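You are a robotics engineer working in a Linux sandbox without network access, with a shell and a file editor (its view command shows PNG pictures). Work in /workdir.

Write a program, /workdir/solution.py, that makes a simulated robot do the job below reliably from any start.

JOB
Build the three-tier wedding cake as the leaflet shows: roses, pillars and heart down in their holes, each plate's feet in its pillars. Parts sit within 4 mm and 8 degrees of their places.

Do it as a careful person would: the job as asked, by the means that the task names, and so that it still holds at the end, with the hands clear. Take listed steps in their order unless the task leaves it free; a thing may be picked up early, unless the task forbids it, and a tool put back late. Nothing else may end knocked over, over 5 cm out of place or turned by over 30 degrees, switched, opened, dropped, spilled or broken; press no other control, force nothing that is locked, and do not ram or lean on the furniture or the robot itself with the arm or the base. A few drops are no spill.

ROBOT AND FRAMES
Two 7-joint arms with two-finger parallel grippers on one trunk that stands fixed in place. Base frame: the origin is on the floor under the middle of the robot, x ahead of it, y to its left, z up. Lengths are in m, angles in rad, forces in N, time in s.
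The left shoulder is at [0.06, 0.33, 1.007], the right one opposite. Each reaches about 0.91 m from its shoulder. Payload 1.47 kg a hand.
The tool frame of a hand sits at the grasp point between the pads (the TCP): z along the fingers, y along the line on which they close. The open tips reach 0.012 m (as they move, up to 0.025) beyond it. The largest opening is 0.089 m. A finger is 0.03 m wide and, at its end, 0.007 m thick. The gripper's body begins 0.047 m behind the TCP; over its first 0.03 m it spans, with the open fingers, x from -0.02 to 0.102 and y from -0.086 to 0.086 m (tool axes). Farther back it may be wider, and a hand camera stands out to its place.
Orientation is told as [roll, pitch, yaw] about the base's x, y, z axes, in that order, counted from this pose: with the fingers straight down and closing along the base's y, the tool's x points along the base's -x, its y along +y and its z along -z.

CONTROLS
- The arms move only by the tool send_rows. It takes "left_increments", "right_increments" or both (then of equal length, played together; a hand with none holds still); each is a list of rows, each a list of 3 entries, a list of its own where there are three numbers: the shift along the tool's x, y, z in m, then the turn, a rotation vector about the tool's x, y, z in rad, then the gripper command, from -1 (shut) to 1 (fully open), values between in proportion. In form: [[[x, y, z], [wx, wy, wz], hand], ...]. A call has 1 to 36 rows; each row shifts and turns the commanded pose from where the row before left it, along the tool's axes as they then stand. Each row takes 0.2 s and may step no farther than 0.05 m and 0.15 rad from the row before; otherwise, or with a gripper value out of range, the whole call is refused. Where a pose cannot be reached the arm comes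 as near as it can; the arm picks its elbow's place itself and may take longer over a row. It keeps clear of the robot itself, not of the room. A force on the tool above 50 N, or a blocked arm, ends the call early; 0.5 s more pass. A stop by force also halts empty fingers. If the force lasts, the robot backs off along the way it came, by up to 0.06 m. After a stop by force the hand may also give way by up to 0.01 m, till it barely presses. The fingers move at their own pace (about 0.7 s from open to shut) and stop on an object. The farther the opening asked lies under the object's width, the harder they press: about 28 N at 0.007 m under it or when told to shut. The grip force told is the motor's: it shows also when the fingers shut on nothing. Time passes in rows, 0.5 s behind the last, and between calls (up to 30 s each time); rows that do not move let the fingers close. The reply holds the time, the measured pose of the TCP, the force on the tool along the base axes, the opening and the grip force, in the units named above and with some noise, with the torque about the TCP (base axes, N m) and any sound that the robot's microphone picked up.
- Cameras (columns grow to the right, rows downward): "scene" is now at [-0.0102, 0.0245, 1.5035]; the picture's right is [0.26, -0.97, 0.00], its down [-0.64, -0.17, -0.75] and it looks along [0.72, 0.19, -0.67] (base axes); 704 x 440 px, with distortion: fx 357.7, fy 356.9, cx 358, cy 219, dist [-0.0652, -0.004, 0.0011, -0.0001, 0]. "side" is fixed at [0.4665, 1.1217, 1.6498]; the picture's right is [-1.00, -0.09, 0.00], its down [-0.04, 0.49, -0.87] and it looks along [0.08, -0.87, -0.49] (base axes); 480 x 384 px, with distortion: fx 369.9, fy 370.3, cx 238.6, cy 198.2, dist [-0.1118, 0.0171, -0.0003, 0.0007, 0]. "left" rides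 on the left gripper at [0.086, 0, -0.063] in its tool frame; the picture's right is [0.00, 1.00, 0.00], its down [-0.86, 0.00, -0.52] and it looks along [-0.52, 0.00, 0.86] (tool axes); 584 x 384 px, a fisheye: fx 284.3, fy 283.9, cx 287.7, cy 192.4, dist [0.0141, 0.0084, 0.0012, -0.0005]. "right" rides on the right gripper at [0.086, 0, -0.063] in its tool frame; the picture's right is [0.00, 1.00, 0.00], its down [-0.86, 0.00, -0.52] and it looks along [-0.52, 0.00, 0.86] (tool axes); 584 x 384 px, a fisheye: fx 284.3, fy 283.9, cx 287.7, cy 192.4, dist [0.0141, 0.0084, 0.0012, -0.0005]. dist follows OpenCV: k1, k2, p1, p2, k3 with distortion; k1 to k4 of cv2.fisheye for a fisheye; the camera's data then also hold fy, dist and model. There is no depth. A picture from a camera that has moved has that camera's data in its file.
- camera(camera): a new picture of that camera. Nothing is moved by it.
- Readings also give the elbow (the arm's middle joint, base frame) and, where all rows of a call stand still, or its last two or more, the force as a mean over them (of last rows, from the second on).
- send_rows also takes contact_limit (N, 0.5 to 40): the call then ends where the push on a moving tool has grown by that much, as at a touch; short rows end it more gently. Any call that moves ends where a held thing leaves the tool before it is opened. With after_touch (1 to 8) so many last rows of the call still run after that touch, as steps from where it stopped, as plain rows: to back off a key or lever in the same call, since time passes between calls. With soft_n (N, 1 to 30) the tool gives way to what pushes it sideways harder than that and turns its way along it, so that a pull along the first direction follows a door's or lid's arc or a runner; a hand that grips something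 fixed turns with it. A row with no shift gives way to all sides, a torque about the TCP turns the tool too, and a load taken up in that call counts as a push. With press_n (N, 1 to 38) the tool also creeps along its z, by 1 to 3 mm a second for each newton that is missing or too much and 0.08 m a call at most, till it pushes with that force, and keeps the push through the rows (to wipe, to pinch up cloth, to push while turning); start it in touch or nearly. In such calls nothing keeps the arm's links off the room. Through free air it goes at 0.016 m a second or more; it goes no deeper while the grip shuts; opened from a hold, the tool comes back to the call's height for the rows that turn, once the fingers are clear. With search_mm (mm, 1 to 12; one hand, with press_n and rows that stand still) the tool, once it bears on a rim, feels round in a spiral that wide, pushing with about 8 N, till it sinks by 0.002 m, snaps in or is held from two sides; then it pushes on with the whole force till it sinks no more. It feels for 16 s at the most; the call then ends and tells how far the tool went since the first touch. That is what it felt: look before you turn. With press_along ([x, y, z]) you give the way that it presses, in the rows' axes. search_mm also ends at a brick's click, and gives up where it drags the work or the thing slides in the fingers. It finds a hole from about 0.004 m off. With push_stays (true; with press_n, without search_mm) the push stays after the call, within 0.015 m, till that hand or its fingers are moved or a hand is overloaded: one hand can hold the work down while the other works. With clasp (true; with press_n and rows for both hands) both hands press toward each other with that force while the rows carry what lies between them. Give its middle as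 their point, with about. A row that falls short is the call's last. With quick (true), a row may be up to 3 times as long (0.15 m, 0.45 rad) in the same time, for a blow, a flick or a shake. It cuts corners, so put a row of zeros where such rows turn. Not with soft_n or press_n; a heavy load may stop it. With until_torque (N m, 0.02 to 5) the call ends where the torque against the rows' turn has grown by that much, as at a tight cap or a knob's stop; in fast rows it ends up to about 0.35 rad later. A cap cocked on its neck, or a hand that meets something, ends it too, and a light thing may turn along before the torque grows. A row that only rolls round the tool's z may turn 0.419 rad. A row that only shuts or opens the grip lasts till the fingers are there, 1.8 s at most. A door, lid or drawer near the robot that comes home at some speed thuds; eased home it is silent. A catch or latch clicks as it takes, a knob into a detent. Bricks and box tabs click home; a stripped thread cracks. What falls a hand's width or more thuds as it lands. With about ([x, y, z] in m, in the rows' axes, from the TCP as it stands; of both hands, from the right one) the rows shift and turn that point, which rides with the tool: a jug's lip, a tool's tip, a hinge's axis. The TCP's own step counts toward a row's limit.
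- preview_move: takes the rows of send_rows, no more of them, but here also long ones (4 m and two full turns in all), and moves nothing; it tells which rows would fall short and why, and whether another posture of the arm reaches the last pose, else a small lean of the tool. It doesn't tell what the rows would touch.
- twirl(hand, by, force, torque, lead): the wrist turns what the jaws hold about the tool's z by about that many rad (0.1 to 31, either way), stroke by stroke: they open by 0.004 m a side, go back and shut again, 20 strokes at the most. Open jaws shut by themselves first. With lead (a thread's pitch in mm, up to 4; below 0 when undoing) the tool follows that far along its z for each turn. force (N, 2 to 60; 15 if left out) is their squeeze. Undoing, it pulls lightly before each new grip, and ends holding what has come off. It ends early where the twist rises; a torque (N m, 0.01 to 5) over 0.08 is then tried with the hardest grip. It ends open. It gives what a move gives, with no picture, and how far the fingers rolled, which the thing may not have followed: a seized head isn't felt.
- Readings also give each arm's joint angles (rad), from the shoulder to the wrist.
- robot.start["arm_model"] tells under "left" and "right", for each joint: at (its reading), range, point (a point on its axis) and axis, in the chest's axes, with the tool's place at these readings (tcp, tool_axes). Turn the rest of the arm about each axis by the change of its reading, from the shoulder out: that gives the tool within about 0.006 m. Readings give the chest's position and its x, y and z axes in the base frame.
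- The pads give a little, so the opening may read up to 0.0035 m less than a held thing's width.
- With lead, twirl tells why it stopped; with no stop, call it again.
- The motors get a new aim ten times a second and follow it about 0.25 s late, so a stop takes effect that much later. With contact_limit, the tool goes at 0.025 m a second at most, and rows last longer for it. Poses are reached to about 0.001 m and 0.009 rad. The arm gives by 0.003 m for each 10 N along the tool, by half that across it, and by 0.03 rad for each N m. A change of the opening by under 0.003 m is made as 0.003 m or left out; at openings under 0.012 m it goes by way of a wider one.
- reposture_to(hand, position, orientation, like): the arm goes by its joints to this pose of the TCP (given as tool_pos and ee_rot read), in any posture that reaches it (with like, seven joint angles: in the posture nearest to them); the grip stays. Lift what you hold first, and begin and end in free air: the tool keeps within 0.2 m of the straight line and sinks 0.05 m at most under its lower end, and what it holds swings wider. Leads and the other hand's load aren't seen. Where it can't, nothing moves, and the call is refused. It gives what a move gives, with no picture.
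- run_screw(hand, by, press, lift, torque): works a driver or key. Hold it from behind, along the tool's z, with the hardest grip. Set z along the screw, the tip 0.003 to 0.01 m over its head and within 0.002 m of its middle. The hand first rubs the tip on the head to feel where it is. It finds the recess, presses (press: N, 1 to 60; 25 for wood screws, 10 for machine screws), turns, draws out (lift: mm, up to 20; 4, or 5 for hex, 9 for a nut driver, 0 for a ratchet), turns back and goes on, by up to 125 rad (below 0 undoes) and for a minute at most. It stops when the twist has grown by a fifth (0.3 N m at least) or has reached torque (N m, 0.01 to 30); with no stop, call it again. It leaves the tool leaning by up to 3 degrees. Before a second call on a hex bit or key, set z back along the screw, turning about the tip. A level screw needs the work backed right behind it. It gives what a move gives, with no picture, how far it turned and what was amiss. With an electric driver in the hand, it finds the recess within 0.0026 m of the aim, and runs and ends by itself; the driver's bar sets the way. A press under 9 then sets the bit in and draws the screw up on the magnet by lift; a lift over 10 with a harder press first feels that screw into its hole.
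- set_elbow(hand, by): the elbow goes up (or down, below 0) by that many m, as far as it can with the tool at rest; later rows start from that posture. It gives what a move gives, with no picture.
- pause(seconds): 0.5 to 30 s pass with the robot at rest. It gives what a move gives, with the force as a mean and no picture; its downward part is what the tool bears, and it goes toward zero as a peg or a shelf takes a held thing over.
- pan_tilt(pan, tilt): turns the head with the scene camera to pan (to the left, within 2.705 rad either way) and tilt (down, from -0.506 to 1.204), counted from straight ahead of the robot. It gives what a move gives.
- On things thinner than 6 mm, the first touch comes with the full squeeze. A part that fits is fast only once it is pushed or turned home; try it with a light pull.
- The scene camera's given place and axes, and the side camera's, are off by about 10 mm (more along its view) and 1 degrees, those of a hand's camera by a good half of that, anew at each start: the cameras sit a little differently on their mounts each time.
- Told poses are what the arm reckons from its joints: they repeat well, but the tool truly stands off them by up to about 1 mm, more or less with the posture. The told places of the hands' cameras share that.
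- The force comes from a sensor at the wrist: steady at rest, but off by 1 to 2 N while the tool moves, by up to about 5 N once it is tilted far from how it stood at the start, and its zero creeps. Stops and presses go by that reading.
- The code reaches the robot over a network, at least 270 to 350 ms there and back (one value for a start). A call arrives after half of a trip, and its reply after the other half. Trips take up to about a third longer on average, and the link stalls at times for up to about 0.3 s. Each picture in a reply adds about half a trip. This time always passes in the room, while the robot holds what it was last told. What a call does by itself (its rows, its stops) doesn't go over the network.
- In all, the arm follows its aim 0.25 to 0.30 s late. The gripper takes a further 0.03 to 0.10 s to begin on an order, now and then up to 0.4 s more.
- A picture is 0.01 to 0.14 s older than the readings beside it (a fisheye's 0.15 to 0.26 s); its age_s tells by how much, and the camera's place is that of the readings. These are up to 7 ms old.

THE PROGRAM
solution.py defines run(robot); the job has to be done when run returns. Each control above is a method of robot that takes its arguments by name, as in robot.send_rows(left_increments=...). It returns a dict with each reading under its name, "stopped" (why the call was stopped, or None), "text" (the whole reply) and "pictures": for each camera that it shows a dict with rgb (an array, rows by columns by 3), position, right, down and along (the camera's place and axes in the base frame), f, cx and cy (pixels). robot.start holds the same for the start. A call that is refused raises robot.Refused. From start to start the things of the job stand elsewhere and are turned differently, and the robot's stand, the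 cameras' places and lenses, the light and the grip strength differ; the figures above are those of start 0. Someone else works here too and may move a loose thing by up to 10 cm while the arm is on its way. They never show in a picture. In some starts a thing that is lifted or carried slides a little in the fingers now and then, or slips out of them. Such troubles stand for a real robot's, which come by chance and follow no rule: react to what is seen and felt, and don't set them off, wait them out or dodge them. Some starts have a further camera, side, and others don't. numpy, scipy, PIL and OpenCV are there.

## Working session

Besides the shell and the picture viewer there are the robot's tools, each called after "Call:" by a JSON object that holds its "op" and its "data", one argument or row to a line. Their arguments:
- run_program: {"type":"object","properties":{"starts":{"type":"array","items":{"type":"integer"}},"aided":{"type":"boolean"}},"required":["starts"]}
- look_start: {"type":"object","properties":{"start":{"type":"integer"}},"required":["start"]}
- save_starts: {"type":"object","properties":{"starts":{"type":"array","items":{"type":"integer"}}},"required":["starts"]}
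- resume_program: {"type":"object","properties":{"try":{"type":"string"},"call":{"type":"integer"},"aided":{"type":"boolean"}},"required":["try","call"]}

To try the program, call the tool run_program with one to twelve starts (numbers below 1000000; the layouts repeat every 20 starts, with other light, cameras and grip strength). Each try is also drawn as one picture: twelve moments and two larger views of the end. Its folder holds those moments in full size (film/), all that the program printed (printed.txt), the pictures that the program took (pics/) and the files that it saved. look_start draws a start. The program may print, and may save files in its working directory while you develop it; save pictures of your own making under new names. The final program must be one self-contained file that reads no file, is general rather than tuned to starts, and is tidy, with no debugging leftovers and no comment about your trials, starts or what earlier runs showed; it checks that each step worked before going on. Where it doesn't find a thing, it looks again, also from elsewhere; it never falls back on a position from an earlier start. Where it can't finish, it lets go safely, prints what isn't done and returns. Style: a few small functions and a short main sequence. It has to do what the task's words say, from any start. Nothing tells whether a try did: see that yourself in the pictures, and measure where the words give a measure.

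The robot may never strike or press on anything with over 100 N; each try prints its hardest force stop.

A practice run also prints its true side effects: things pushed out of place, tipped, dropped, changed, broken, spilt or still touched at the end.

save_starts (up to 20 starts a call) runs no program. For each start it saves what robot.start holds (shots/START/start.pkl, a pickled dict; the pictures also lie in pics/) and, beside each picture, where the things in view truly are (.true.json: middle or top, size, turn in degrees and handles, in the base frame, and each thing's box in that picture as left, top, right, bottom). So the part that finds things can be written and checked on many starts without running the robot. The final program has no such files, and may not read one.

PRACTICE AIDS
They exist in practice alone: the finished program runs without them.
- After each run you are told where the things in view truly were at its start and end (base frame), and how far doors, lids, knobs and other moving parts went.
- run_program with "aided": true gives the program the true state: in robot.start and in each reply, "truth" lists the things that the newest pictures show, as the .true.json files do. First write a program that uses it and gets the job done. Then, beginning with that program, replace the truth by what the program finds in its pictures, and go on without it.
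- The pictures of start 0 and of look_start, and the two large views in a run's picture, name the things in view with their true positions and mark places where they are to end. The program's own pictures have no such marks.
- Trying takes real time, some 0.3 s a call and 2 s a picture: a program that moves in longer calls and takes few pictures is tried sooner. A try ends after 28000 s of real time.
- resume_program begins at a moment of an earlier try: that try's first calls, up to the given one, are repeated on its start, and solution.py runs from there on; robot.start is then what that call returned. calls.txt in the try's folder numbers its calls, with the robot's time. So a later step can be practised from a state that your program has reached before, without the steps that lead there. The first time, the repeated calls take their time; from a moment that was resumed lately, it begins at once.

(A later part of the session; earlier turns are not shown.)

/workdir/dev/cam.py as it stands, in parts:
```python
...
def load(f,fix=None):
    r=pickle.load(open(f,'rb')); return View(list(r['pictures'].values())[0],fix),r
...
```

```bash
cd /workdir && sed -n 830,1290p solution.py
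```

```text
def peg_pose(kind, seat, axes):
    return seat + kind.grip * UP - PEG_AHEAD * level(bearing(axes[:, 2])), axes


def peg_gap(kind):
    return 2 * kind.radius + 0.011


def nearer_first(hands, place):
    return sorted(hands, key=lambda hand: norm(place - hand.arm.shoulder))


def grip_options(hand, peg, seat, tilt, headings):
    """Cost and heading of each way to hold a peg at a seat that leaves room for the open fingers."""
    for heading in headings:
        room = hand.gaps(peg_pose(peg.kind, seat, aim(heading, tilt)), peg_gap(peg.kind), peg).min()
        if room > 0.001:
            yield 100 * max(0.0, 0.008 - room) + (heading - hand.heading_to(seat)) ** 2, heading


def plan_grip(hands, peg, hole, yaw):
    """Chooses the hand and the tool's axes for taking a peg and for putting it in, unturned if there is room."""
    picks, puts = ([peg.yaw], [yaw]) if peg.kind is HEART else [radians(np.arange(-60, 61, 3))] * 2
    for hand, tilt in product(nearer_first(hands, peg.at), radians((57, 52, 62, 47))):
        pairs = product(grip_options(hand, peg, peg.at, tilt, picks), grip_options(hand, peg, hole, tilt, puts))
        for _, pick, put in sorted((a + b + 10 * abs(put - pick), pick, put) for (a, pick), (b, put) in pairs)[:12]:
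            poses = peg_pose(peg.kind, peg.at, aim(pick, tilt)), peg_pose(peg.kind, hole, aim(put, tilt))
            if all(hand.arm.posture(*pose) is not None for pose in poses):
                return hand, aim(pick, tilt), aim(put, tilt)
    raise Trouble(f"no hand can bring the {peg.kind.name} to its hole")


def above(hand, kind, seat, axes):
    """The pose with the camera straight over a peg and the fingers clear of it."""
    camera = axes @ (CAMERA_AT + [-0.86 * hand.mount[1] - 0.52 * hand.mount[2], hand.mount[0], 0])
    return seat + (kind.height + 0.038) * UP - camera * [1, 1, 0], axes


def look_for_peg(hand, kind, near, axes):
    """The place and yaw of a peg seen from above, at a second look from higher up if need be."""
    place, _ = above(hand, kind, near, axes)
    for rise in (0.0, 0.025):
        if norm(place + rise * UP - hand.goal[0]) > 0.002:
            hand.move((np.r_[hand.goal[0][:2], place[2] + rise], axes), (place + rise * UP, axes), step=0.012)
        found = centre_peg(hand.look(), kind, near)
        if found:
            return found
    raise Trouble(f"the {kind.name} does not stand where it should")


def holds(hand, kind):
    return abs(hand.gap - 2 * kind.radius) < 0.006


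def take_peg(hand, peg, axes):
    """Looks at the peg from above, grips it and draws it out. Returns its seat in the tool frame."""
    kind = peg.kind
    hand.travel(above(hand, kind, peg.at, axes))
    hand.set_gap(peg_gap(kind))
    peg.at, peg.yaw = look_for_peg(hand, kind, peg.at, axes)
    axes = axes if kind is not HEART else turned((peg.yaw - bearing(axes[:, 2])) * UP) @ axes
    place, _ = peg_pose(kind, peg.at, axes)
    hand.move((np.r_[place[:2], hand.goal[0][2] - 0.005], axes), (place, axes), step=0.012)
    hand.set_gap(0.0)
    if not holds(hand, kind):
        raise Trouble(f"the {kind.name} was not gripped")
    seat = hand.axes.T @ (peg.at - hand.place) * [1, 0, 1]
    hand.load = peg
    hand.load_points = seat + box_points((-0.008, 0.008), (-0.008, 0.008), (-kind.pin, 0.0)) @ axes
    hand.move(hand.raised(kind.pin + 0.012), step=0.01)
    return seat


def sight_hole(hand, tier, number, seat, axes):
    """Brings the held peg before a hole of the tier and returns where that hole is seen."""
    seated = tier.holes()[0][number] - axes @ seat
    start = seated - 0.075 * level(bearing(axes[:, 2]))
    rise = next(rise for rise in np.arange(hand.load.kind.pin + 0.012, 0.5, 0.005) if all(
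        hand.gaps((place + rise * UP, axes), hand.gap).min() > 0.01 for place in np.linspace(start, seated, 6)))
    hand.travel((start + rise * UP, axes))
    view = hand.look()
    findings = ([s for s in sight_holes(view, tier, within) if s[1] not in tier.pegs] for within in (0.006, 0.014))
    sightings = first_found(findings, f"hole in the {tier.kind.name}")
    seen = fit_tier(tier, sightings, np.array([0.005, 0.005, 0.0005, 1e-4, 1e-4, 0.01]))
    return seen.holes()[0][number]


def probe_offsets():
    """Places to try around a hole, nearest first."""
    rings = ((0.0, 1), (0.003, 6), (0.0057, 12), (0.0084, 18))
    return [radius * level(2 * np.pi * (i / count - 0.25)) for radius, count in rings for i in range(count)]


def push_peg(hand, kind, seated):
    """Lowers the held peg, yielding to the hole's chamfer. Returns how far it stays short of its seat."""
    (place, axes), free, short = seated, hand.force, kind.pin
    for limit in (2.5, 4.0, 5.0, 5.0, 5.0):
        hand.follow(between(hand.goal, (place - 0.001 * UP, axes), 0.0015, 1), contact_limit=limit)
        gain, short = short - (hand.place[2] - place[2]), hand.place[2] - place[2]
        if short < 0.005 or gain < (0.002 if limit < 3 else 0.0005):
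            break
        push = (hand.force - free) * [1, 1, 0]
        give = 0.0006 * push / max(1.0, norm(push) / 1.5)
        place = place + give
        hand.follow([(hand.goal[0] + give, axes)])
    return short


def insert_peg(hand, kind, seated):
    """Brings the held peg down into its hole, feeling around where it meets the rim, and lets go."""
    place, axes = seated
    for offset in probe_offsets():
        over = place + offset + (kind.pin + 0.005) * UP
        height = max(over[2], hand.goal[0][2] - 0.001)
        hand.move((np.r_[hand.goal[0][:2], height], axes), (np.r_[over[:2], height], axes), (over, axes), step=0.02)
        short = push_peg(hand, kind, (place + offset, axes))
        if not holds(hand, kind):
            raise Trouble(f"the {kind.name} slipped out of the fingers")
        if short < kind.pin / 2:
            hand.release(peg_gap(kind))
            return
    raise Trouble(f"the {kind.name} did not go into its hole")


def place_peg(hands, peg, tier, number):
    """Moves a peg into the tier's hole of this number, or else back into its holder."""
    kind = peg.kind
    hand, pick, put = plan_grip(hands, peg, tier.holes()[0][number], tier.yaw)
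    hands[hand is hands[0]].rest()
    seat = take_peg(hand, peg, pick)
    try:
        hole = sight_hole(hand, tier, number, seat, put)
        insert_peg(hand, kind, (hole - put @ seat, put))
    except Trouble:
        if holds(hand, kind):
            hand.travel((peg.at - pick @ seat + (kind.pin + 0.012) * UP, pick))
            insert_peg(hand, kind, (peg.at - pick @ seat, pick))
        raise
    hand.scene.pegs.remove(peg)
    if norm(look_for_peg(hand, kind, hole, put)[0] - hole) > 0.006:
        raise Trouble(f"the {kind.name} does not stand in its hole")
    tier.pegs[number] = kind


def fill_holes(hands, tier, kinds):
    """Puts pegs into the holes given as {number: kind}, the holes farthest from the hand first."""
    def spare(kind):
        pegs = [peg for peg in hands[0].scene.pegs if peg.kind is kind]
        return first_found(sorted(pegs, key=lambda peg: norm(peg.at - tier.at)), kind.name)

    def distance(number):
        return norm(tier.holes()[0][number] - nearer_first(hands, spare(kinds[number]).at)[0].arm.shoulder)

    for number in sorted(kinds.keys() - tier.pegs.keys(), key=distance, reverse=True):
        place_peg(hands, spare(kinds[number]), tier, number)


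# ---------------------------------------------------------------- tiers

SLOWLY = dict(step=0.004, turn=0.04)
LIFT = 0.05  # how far a tier is lifted before it is carried
HOVER = 0.012  # how far over its seat a tier is lined up


class Rim:
    """The place on a standing tier's plate where a hand takes it, and the hand's poses there.

    The riser is so low that the hand has to come in steeply, with the fingers passing beside the cake.
    """

    BITE = 0.027  # how far the lower finger's inner edge reaches past the rim

    def __init__(self, hand, tier, heading=radians(32), steep=radians(34), bite=BITE):
        self.kind, self.side, self.heading = tier.kind, hand.side, -hand.side * heading
        self.steep, self.bite, self.gap = steep, bite, max(0.016, 0.0085 + self.BITE * np.tan(steep))
        plate, cake = tier.kind.plate, tier.kind.cake + 0.0024
        reach = self.BITE * np.cos(steep) + self.gap * np.sin(steep)
        slant = np.arccos((plate ** 2 + reach ** 2 - cake ** 2) / (2 * plate * reach))
        self.inward = level(self.heading - self.side * slant)
        self.span = plate + tier.kind.riser - 0.003
        beside = level(self.heading - self.side * np.pi / 2)
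        self.edge = tier.at - tier.kind.height * UP + (self.span - plate) * self.inward + 0.002 * beside
        self.lean = self.slide = self.push = self.swing = 0.0  # of the plate, and of the fingers on the plate

    def pose(self, tip=0.0, rise=0.0, gap=PLATE_THICKNESS, pitch=0.0):
        """The lower finger under the rim, with the plate tipped over the riser's far edge."""
        tipped = turned(np.cross(UP, self.inward) * tip)
        rim = self.edge - (self.span - self.slide - self.push) * tipped @ self.inward + rise * UP
        axes = tipped @ aim(self.heading - self.side * self.swing, np.pi / 2 - pitch, -self.side * np.pi / 2)
        return rim - axes @ [-FINGER_HALF_WIDTH, -self.side * gap / 2, tip_length(gap) - self.bite], axes

    def around(self):
        """The open fingers over and under the rim, as the plate rests now."""
        return self.pose(self.lean, -0.0025 if self.lean else -0.0015, self.gap, self.steep)


def watch(hand, target):
    """Takes up a pose that shows a tier's top at this place."""
    hand.travel(facing(target, aim(hand.heading_to(target), radians(52)), 0.21, up=13))
    hand.set_gap(0.0)


def measure_tier(view, tier, loose=False):
    """A tier's pose from a view of it. Only a loose one may lean or stand at another height."""
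    rough = search_tier(view, tier.kind, grid(tier.at, 0.11, 0.001), tier.yaw) if tier.kind.pillars else None
    if rough:
        tier = shifted(tier, np.r_[(rough.at - tier.at) * [1, 1, loose], 0, 0, rough.yaw - tier.yaw])
    rise, lean = (0.005, 0.05) if loose and rough else (0.0002, 1e-4)
    for within in (0.007 if rough else 0.02, 0.004):
        sightings = sight_holes(view, tier, within)
        if not sightings:
            raise Trouble(f"the {tier.kind.name} is not where it should be")
        tier = fit_tier(tier, sightings, np.array([0.01, 0.01, rise, lean, lean, 0.05]))
    if not tier.kind.pillars:
        tier.axes = turned((garland_yaw(view, tier) - tier.yaw) * UP) @ tier.axes
    return tier


def measure_sockets(view, below, pillar):
    """The middle of the four pillars' tops."""
    shifts = grid(pillar.height * UP, 0.026, 0.0003)
    score = np.mean([socket_score(view, pillar, hole + shifts) for hole in below.pillar_holes()], axis=0)
    value, shift = peak(score * (norm(shifts[..., :2], axis=-1) < 0.01), shifts)
    if value < 0.35:
        raise Trouble(f"the {pillar.name}s are not where they should be")
    return below.at + shift


def slid_off(tier, downhill, lean):
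    """A copy of a tier that has slid this way till it rests on its riser's edge and the mat."""
    kind, turn = tier.kind, np.cross(UP, downhill) * lean
    edge = kind.riser * downhill - kind.height * UP
    top = (RISER_HEIGHT / np.sin(lean) - kind.plate) * downhill + kind.height * UP
    return shifted(tier, np.r_[edge + turned(turn) @ top, turn])


def measure_lean(view, tier):
    """The pose of a tier that leans on its riser, or None if it stands on it."""
    poses = [slid_off(tier, level(radians(angle)), radians(lean))
             for angle, lean in product(range(0, 360, 3), np.arange(11, 26, 0.5))]
    best = max([tier] + poses, key=lambda pose: outline_score(view, pose))
    if best is tier:
        return None
    sightings = sight_holes(view, best, 0.012)
    if not sightings:
        raise Trouble(f"the {tier.kind.name} is not at its riser any more")
    return fit_tier(best, sightings, np.array([0.005, 0.005, 0.002, 0.03, 0.03, 0.2]))


def choose_rim(hand, tier):
    """Looks at a waiting tier. Returns where to take it, and the hand's pose for that."""
    view = hand.look()
    leaning = tier.handled and measure_lean(view, tier)
    if not leaning:
        tier.settle(measure_tier(view, tier))
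        rim = Rim(hand, tier)
        return rim, rim.around()
    options, tilt = [], leaning.axes @ turned(-leaning.yaw * UP)
    for heading, steep, bite in product(radians((32, 38, 44, 50)), radians((4, 10, 16, 22, 28)), (0.016, 0.012)):
        rim = Rim(hand, tier, heading, steep, bite)
        place, axes = rim.around()
        entry = leaning.at + tilt @ (place - tier.at - 0.002 * rim.inward), tilt @ axes
        gaps = hand.gaps(entry, rim.gap, tier)
        if gaps[0] > 0.002 and gaps.min() > -0.004 and hand.arm.posture(*entry) is not None:
            options.append((min(gaps.min(), 0.002) + bite / 2 - 0.01 * (heading + steep), rim, entry))
    if not options:
        raise Trouble(f"the {tier.kind.name} lies too low for the fingers")
    return max(options, key=lambda option: option[0])[1:]


def reach_rim(hand, rim, entry):
    """Brings the fingers over and under the rim."""
    place, axes = entry
    outside = place + 0.027 * axes[:, 0]
    hand.set_gap(rim.gap)
    hand.travel((outside + 0.1 * UP, axes))
    hand.move((outside, axes), step=0.015)
    hand.move(entry, step=0.003)


def tip_tier(hand, rim):
    """Tips the pinched tier up on its riser's far edge."""
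    hand.move(rim.pose(np.arcsin(0.026 / rim.span)), **SLOWLY)
    if hand.gap < 0.002:
        raise Trouble(f"the {rim.kind.name}'s rim was not gripped")


def lean_tier(hand, rim):
    """Slides the tipped tier over its riser's edge till it leans on the mat."""
    rim.lean, rim.steep, rim.gap = np.arcsin(0.024 / rim.kind.plate), radians(3), 0.012
    slide = rim.span - 2 * rim.kind.plate + RISER_HEIGHT / np.sin(rim.lean)
    rim.slide = slide / 2
    hand.move(rim.pose(rim.lean - radians(1.5)), **SLOWLY)
    rim.slide = slide


def let_rest(hand, rim):
    """Lets go of the leaning tier, with the strain taken off its plate first."""
    hand.move(rim.pose(rim.lean, 0.002), **SLOWLY)
    hand.release(rim.gap)


def deepen_bite(hand, rim):
    """Takes the leaning tier's rim again over its whole width, till a trial lift leaves it firm."""
    for push in 0.095 * rim.kind.plate + np.array([0.0, 0.003, 0.006]):
        let_rest(hand, rim)
        poses, grips = [], [(rim.push, rim.swing, rim.bite), (push, radians(12), rim.BITE)]
        for rim.push, rim.swing, rim.bite in np.linspace(*grips, 4):
            poses.append(rim.around())
        hand.move(*poses, step=0.002, turn=0.025)
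        hand.opening = 0.0
        hand.move(rim.pose(rim.lean))
        if not -0.00035 < hand.gap - PLATE_THICKNESS < 0.0007:
            raise Trouble(f"the {rim.kind.name}'s rim does not lie flat between the fingers")
        hand.move(rim.pose(rim.lean / 2, 0.02), **SLOWLY)
        if hand.gap < 0.0044:
            return


def lift_tier(hand, tier, rim):
    """Pinches the rim and lifts the tier level. Returns where it is likely to be then."""
    kind, tier.handled = tier.kind, True
    hand.set_gap(0.0)
    tip_tier(hand, rim)
    if kind is MIDDLE or rim.bite < rim.BITE:  # the first pinch is too small for the weight
        lean_tier(hand, rim)
        deepen_bite(hand, rim)
    hand.move(rim.pose(rise=LIFT), **SLOWLY)
    if not 0.002 < hand.gap < 0.0052:
        raise Trouble(f"the {kind.name} is not held firmly")
    plate = tier.at + (rim.slide + rim.push + 0.008) * rim.inward + (LIFT - kind.height) * UP
    outline = box_points((-kind.plate, kind.plate), (-kind.plate, kind.plate), (-FOOT_LENGTH, 0.0))
    outline = plate + outline[norm(outline[:, :2], axis=1) < kind.plate + 0.005]
    hand.load, hand.load_points = tier, (outline - hand.place) @ hand.axes
    return Tier(kind, plate + kind.height * UP, tier.yaw + hand.side * radians(6))


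def put_back(hand, rim):
    """Rests the tier on its riser again, if the fingers still have it, and draws them out."""
    hand.set_gap(0.0)
    if hand.gap > 0.002:
        if hand.load:
            hand.carry(rim.pose(rise=LIFT))
        if not rim.lean:
            tip_tier(hand, rim)
            lean_tier(hand, rim)
        let_rest(hand, rim)
        hand.move(rim.around(), **SLOWLY)
    hand.release(rim.gap)
    hand.move((hand.goal[0] + 0.027 * hand.goal[1][:, 0], hand.goal[1]), step=0.006)
    hand.move(hand.raised(0.1), step=0.015)


def bringing(hand, tier, goal, rise):
    """The hand's pose that brings the tier it holds to so far over a goal."""
    turn = goal.axes @ tier.axes.T
    return goal.at + rise * UP - turn @ (tier.at - hand.goal[0]), turn @ hand.goal[1]


def hover_tier(hand, helper, goal, over_hand):
    """Steers the held tier to just over a goal by the other hand's camera.

    A single hole doesn't tell its height; that is taken to be `over_hand` above the hand's.
    """
    for _ in range(2):
        expected = Tier(goal.kind, np.r_[goal.at[:2], hand.place[2] + over_hand], goal.yaw)
        seen = measure_tier(helper.look(), expected, loose=True)
        hand.move(bringing(hand, seen, goal, HOVER), step=0.004, turn=0.02)


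def seat_tier(hand, helper, lifted, goal):
    """Lowers the held tier's feet into the sockets and lets go. Returns the tier as it is seen then."""
    hand.carry(bringing(hand, lifted, goal, 2 * HOVER))
    over_hand = goal.kind.height - PLATE_THICKNESS / 2
    for offset in probe_offsets()[:1] + probe_offsets()[:13]:
        hover_tier(hand, helper, shifted(goal, np.r_[offset, 0, 0, 0]), over_hand)
        hovering = hand.goal
        hand.follow(between(hovering, hand.raised(-HOVER - 0.003), 0.001, 1), contact_limit=4)
        short = hand.place[2] - hovering[0][2] + HOVER
        if short < FOOT_LENGTH / 2:
            hand.set_gap(0.014)
            seen = measure_tier(helper.look(), goal, loose=True)
            if norm(seen.at - goal.at) < 0.0035 and norm(turn_of(seen.axes @ goal.axes.T)[:2]) < radians(1.5):
                return seen
            hand.set_gap(0.0)
        elif short > FOOT_LENGTH - 0.001:  # the feet stand on the pillars' rims, which tells their height
            over_hand -= min(short - FOOT_LENGTH - 0.0005, 0.003)
        hand.move(hovering, **SLOWLY)
    raise Trouble(f"the {goal.kind.name}'s feet did not go into the pillars")


def place_tier(hands, tier, below, pillar):
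    """Stands a tier on the pillars of the one below, or else back on its riser."""
    if tier.placed:
        return
    hand, helper = nearer_first(hands, tier.at)
    watch(hand, tier.at)
    watch(helper, below.at + (pillar.height + tier.kind.height - 0.005) * UP)
    goal = Tier(tier.kind, measure_sockets(helper.look(), below, pillar) + tier.kind.height * UP, below.yaw)
    rim, entry = choose_rim(hand, tier)
    reach_rim(hand, rim, entry)
    try:
        seen = seat_tier(hand, helper, lift_tier(hand, tier, rim), goal)
    except Trouble:
        put_back(hand, rim)
        raise
    tier.settle(seen)
    tier.at[2], tier.placed = goal.at[2], True
    hand.release(0.014)
    outward = level(bearing(hand.place - tier.at))
    hand.move((hand.goal[0] + 0.05 * outward, hand.goal[1]), step=0.008)
    if norm(measure_tier(helper.look(), tier, loose=True).at - tier.at) > 0.004:
        raise Trouble(f"the {tier.kind.name} shifted as the hand left it")


# ---------------------------------------------------------------- the job

ATTEMPTS = 6


def build(hands, scene):
    """The leaflet's steps in their order. Steps that are done already are passed over."""
    bottom, middle, top = (scene.tiers[kind] for kind in (BOTTOM, MIDDLE, TOP))
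    fill_holes(hands, bottom, {0: RED, 1: PINK, 2: PINK, 3: PINK, 4: PINK})
    fill_holes(hands, bottom, dict.fromkeys(range(5, 9), LONG))
    place_tier(hands, middle, bottom, LONG)
    fill_holes(hands, middle, dict.fromkeys(range(4), YELLOW))
    fill_holes(hands, middle, dict.fromkeys(range(4, 8), SHORT))
    place_tier(hands, top, middle, SHORT)
    fill_holes(hands, top, {0: HEART})


def withdraw(robot, hands):
    """Opens the fingers a little and takes both hands away."""
    for hand in hands:
        with suppress(Trouble, robot.Refused):
            hand.release(max(hand.opening, hand.gap + 0.01))
            hand.rest(back_out=0.04)


def report(scene):
    undone = [f"{scene.left_over(kind)} x {kind.name}" for kind in PEG_KINDS if scene.left_over(kind)]
    undone += [kind.name for kind in (MIDDLE, TOP) if not scene.is_placed(kind)]
    print("Not in place: " + ", ".join(undone) if undone else "The cake is built.")


def run(robot):
    scene = Scene()
    hands = [Hand(robot, name, scene) for name in ("left", "right")]
    for attempt in range(ATTEMPTS):
        try:
            survey(hands, scene, attempt)
            build(hands, scene)
            break
        except (Trouble, robot.Refused) as trouble:
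            print("Trouble:", trouble)
        finally:
            withdraw(robot, hands)
    report(scene)
```

```bash
cd /workdir && tail -c 3000 log.txt; ls runs | tail -40; ls dev | head -150 | tr '\n' ' '
```

```text
left mount [ 0.77 -0.23 -2.26 -0.56 -4.27 -5.6 ] n 77 rms 0.151
fingertips 0.9706
left mount [ 1.01 -0.33 -2.23 -0.79 -4.6  -5.63] n 77 rms 0.1276
left bottom [0.78 0.05 0.82] 0.9027 offset [0. 0. 0.]
right mount [-1.62  0.69 -2.83  0.51 -2.02 -1.73] n 69 rms 0.6329
fingertips 0.9779
right mount [-1.17 -4.36 -0.06 -9.1  -5.57  0.05] n 72 rms 0.7849
right bottom [0.78 0.06 0.83] 0.8909 offset [ 2.54 -4.41 -3.57]
058_start31020
058_start318895
058_start4573
058_start471105
058_start60014
058_start666699
058_start77731
058_start840077
058_start905312
059_start123450
060_start123450
060_start6125
060_start666699
061_start194408
061_start27342
061_start333337
061_start50963
061_start700212
061_start8101
062_start12091
062_start147276
062_start208846
062_start384753
062_start45620
062_start563189
062_start675098
062_start7327
062_start820414
062_start91004
062_start950030
062_start9935
063_start208846
063_start384753
064_start45620
065_start45620
066_start147276
067_start147276
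068_start264805
068_start41959
069_start264805
base.py bite.py bites.py cache.py cal.pkl calfit.py cam.py common.py endcheck.py ends.py final_a.py final_b.py final_c.py fix18l.npy fix18r.npy lean1.py lg.sh m.png m1.png m2.png measure.py mont.py off.py off2.py old060.py peek.py pic.py plan.py probe1.py probes.py q5.py recal.py recal_all.py regrip.py res.py resid.py sc.py show.py slide.py src_025 src_031 src_037 src_058 src_059 src_060 src_062 sum.py t.py t1.py t10.py t11.py t12.py t13.py t14.py t15.py t2.py t3.py t4.py t5.py t6.py t7.py t8.py t9.py tipcmp.py tipcmp2.py tipcmp3.py tips.py tipshow.py tipstat.pkl tipstat.py tl.sh u1.py u2.py u3.py w1.py w2.py w3.py w4.py w5.py x12_solution.py 
```

```bash
cd /workdir && ls runs | wc -l && for d in runs/*; do n=${d#runs/}; r=${n%%_*}; if [ "$((10#$r))" -ge 40 ]; then t=$(grep -h "Trouble\|Not in place" $d/printed.txt 2>/dev/null | cut -c1-110 | uniq -c | tr '\n' '|'); [ -n "$t" ] && echo "$n: $t"; fi; done; echo; ls runs | awk -F_ '{print $1}' | uniq -c | tr '\n' ' '
```

```text
206
047_start88883:       1 Trouble: practice drop|      5 Trouble: the top tier lies too low for the fingers|      1 Not in place: 1 x heart, top tier|
048_start88883:       1 Trouble: practice drop|
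049_start88883:       1 Trouble: practice drop|      1 Trouble: practice put back|      1 Trouble: the right arm did not arrive (stopped in row 4 (right hand): the held thing left the tool; the comman|      3 Trouble: the top tier lies too low for the fingers|      1 Not in place: 1 x heart, top tier|
051_start88883:       1     raise Trouble(f"the {self.name} arm did not arrive ({stopped or 'out of reach'})")|      1 <run_path>.Trouble: the right arm did not arrive (out of reach)|
052_start70:       1 m 13.7/-3; Trouble: the left arm was stopped (stopped (left hand): the force on the tool passed its limit at 5|
052_start72:       1 m 12.2/3; m 12.5/3; m 11.4/5; t 13.3/-2; t 12.7/1; Trouble: the right arm did not arrive (stopped in row 5 (ri|
053_start74:       1 m 12.3/0; m 12.4/-1; Trouble: the left arm did not arrive (out of reach)|      1 Trouble: the middle tier is not held firmly|
053_start75:       1 m 9.6/2; m 12.9/2; m 13.4/1; t 7.7/-3; t 12.7/1; t 11.5/-6; t 5.9/-11; t 11.5/-13; Trouble: the right arm did |
057_start76:       1 m 11.4/2; Trouble: the middle tier is not held firmly|
058_start123450:       1 Trouble: the bottom tier's holes are not where they were|      5 Trouble: the middle tier's holes are not where they were|      1 Not in place: 1 x heart, 3 x short pillar, top tier|
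058_start471105:       1 Trouble: the middle tier is not held firmly|
068_start264805:       1 Trouble: the right arm did not arrive (stopped in row 6 (right hand): the held thing left the tool; the comman|      5 Trouble: the top tier lies too low for the fingers|      1 Not in place: 1 x heart, top tier|

      1 002       1 003       1 004       1 005       1 006       1 007       2 008       2 009       8 010       3 011       3 012       6 013       6 014       2 015       3 016       4 017       3 018       2 019       2 020       2 021       1 022       3 023       2 024      12 025       1 026      12 027       1 028      12 029       8 030       6 031       8 032       1 033       1 034       1 035       1 036      10 037       1 038       1 039       1 040       1 041       1 042       1 043       1 044       1 045       1 046       1 047       1 048       1 049       1 050       1 051       4 052       4 053       1 054       1 055       1 056       4 057      12 058       1 059       3 060       6 061      12 062       2 063       1 064       1 065       1 066       1 067       2 068       1 069 
```

```bash
cd /workdir && ls runs/068_start264805 runs/068_start264805/film; sed -n 380,412p runs/068_start264805/calls.txt | cut -c1-260; python3 - <<'E'
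import json,glob
f=sorted(glob.glob('shots/*/pics/*scene.true.json'))[:1]
print(f)
d=json.load(open(f[0]))
for t in (d if isinstance(d,list) else d.get('things',d)):
    print(json.dumps(t)[:260])
E
```

```text
runs/068_start264805:
calls.txt
film
film.png
pics
printed.txt
solution.py

runs/068_start264805/film:
00_0s.png
01_36s.png
02_75s.png
03_119s.png
04_170s.png
05_238s.png
06_372s.png
07_513s.png
08_669s.png
09_783s.png
10_916s.png
11_1033s.png
380 698.3 s reposture_to
381 699.4 s send_rows
382 700.9 s send_rows
383 702.2 s send_rows
384 704.3 s reposture_to
385 705.3 s send_rows
386 706.8 s send_rows
387 707.1 s camera
388 707.6 s camera
389 709.1 s send_rows
390 711.7 s reposture_to
391 714.1 s reposture_to
392 715.1 s send_rows
393 717.4 s send_rows
394 720.3 s send_rows
395 721.7 s send_rows
396 725.0 s send_rows
397 727.5 s send_rows
398 729.7 s send_rows
399 731.1 s send_rows
400 733.0 s send_rows
401 735.3 s send_rows
402 736.5 s send_rows
403 738.2 s send_rows
404 740.2 s reposture_to
405 741.3 s send_rows
406 742.5 s send_rows
407 744.2 s send_rows
408 745.8 s reposture_to
409 747.3 s reposture_to
410 749.7 s reposture_to
411 750.8 s send_rows
412 752.0 s send_rows
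['shots/0/pics/000_scene.true.json']
{"name": "bottom cake tier", "centre": [0.777, 0.056, 0.779], "size": [0.24, 0.24, 0.083], "yaw": -90.0, "tilt": 0, "foot_top_z": [0.738, 0.821], "box": [376, 197, 457, 269]}
{"name": "pink sugar rose", "centre": [0.626, -0.348, 0.762], "size": [0.032, 0.032, 0.041], "yaw": -90.0, "tilt": 0, "foot_top_z": [0.741, 0.782], "box": [563, 295, 575, 307]}
{"name": "pink sugar rose", "centre": [0.626, -0.288, 0.762], "size": [0.032, 0.032, 0.041], "yaw": -90.0, "tilt": 0, "foot_top_z": [0.741, 0.782], "box": [538, 289, 551, 302]}
{"name": "pink sugar rose", "centre": [0.626, -0.228, 0.762], "size": [0.032, 0.032, 0.041], "yaw": -90.0, "tilt": 0, "foot_top_z": [0.741, 0.782], "box": [514, 284, 526, 297]}
{"name": "pink sugar rose", "centre": [0.627, -0.168, 0.762], "size": [0.032, 0.032, 0.041], "yaw": -90.0, "tilt": 0, "foot_top_z": [0.741, 0.782], "box": [489, 280, 501, 292]}
{"name": "large red sugar rose", "centre": [0.627, -0.108, 0.765], "size": [0.042, 0.042, 0.048], "yaw": -90.0, "tilt": 0, "foot_top_z": [0.741, 0.789], "box": [464, 273, 479, 288]}
{"name": "long pillar", "centre": [0.683, 0.232, 0.783], "size": [0.026, 0.026, 0.088], "yaw": -90.0, "tilt": 0, "foot_top_z": [0.739, 0.827], "box": [347, 225, 355, 247]}
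{"name": "long pillar", "centre": [0.683, 0.294, 0.783], "size": [0.026, 0.026, 0.088], "yaw": -90.0, "tilt": 0, "foot_top_z": [0.739, 0.827], "box": [325, 220, 335, 244]}
{"name": "long pillar", "centre": [0.683, 0.356, 0.783], "size": [0.026, 0.026, 0.088], "yaw": -90.0, "tilt": 0, "foot_top_z": [0.739, 0.827], "box": [304, 216, 314, 239]}
{"name": "long pillar", "centre": [0.683, 0.418, 0.783], "size": [0.026, 0.026, 0.088], "yaw": -90.0, "tilt": 0, "foot_top_z": [0.739, 0.827], "box": [283, 212, 296, 235]}
{"name": "middle cake tier", "centre": [0.823, 0.321, 0.79], "size": [0.172, 0.172, 0.066], "yaw": -90.0, "tilt": 0, "foot_top_z": [0.757, 0.823], "box": [309, 181, 364, 227]}
{"name": "small yellow sugar rose", "centre": [0.696, -0.348, 0.76], "size": [0.027, 0.027, 0.038], "yaw": -90.0, "tilt": 0, "foot_top_z": [0.741, 0.778]}
{"name": "small yellow sugar rose", "centre": [0.696, -0.288, 0.76], "size": [0.027, 0.027, 0.038], "yaw": -90.0, "tilt": 0, "foot_top_z": [0.741, 0.778], "box": [537, 271, 546, 280]}
{"name": "small yellow sugar rose", "centre": [0.696, -0.228, 0.76], "size": [0.027, 0.027, 0.038], "yaw": -90.0, "tilt": 0, "foot_top_z": [0.741, 0.778], "box": [513, 267, 522, 276]}
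{"name": "small yellow sugar rose", "centre": [0.697, -0.168, 0.76], "size": [0.027, 0.027, 0.038], "yaw": -90.0, "tilt": 0, "foot_top_z": [0.741, 0.778], "box": [490, 262, 500, 271]}
{"name": "short pillar", "centre": [0.618, 0.232, 0.773], "size": [0.024, 0.024, 0.068], "yaw": -90.0, "tilt": 0, "foot_top_z": [0.739, 0.807], "box": [340, 246, 349, 263]}
```

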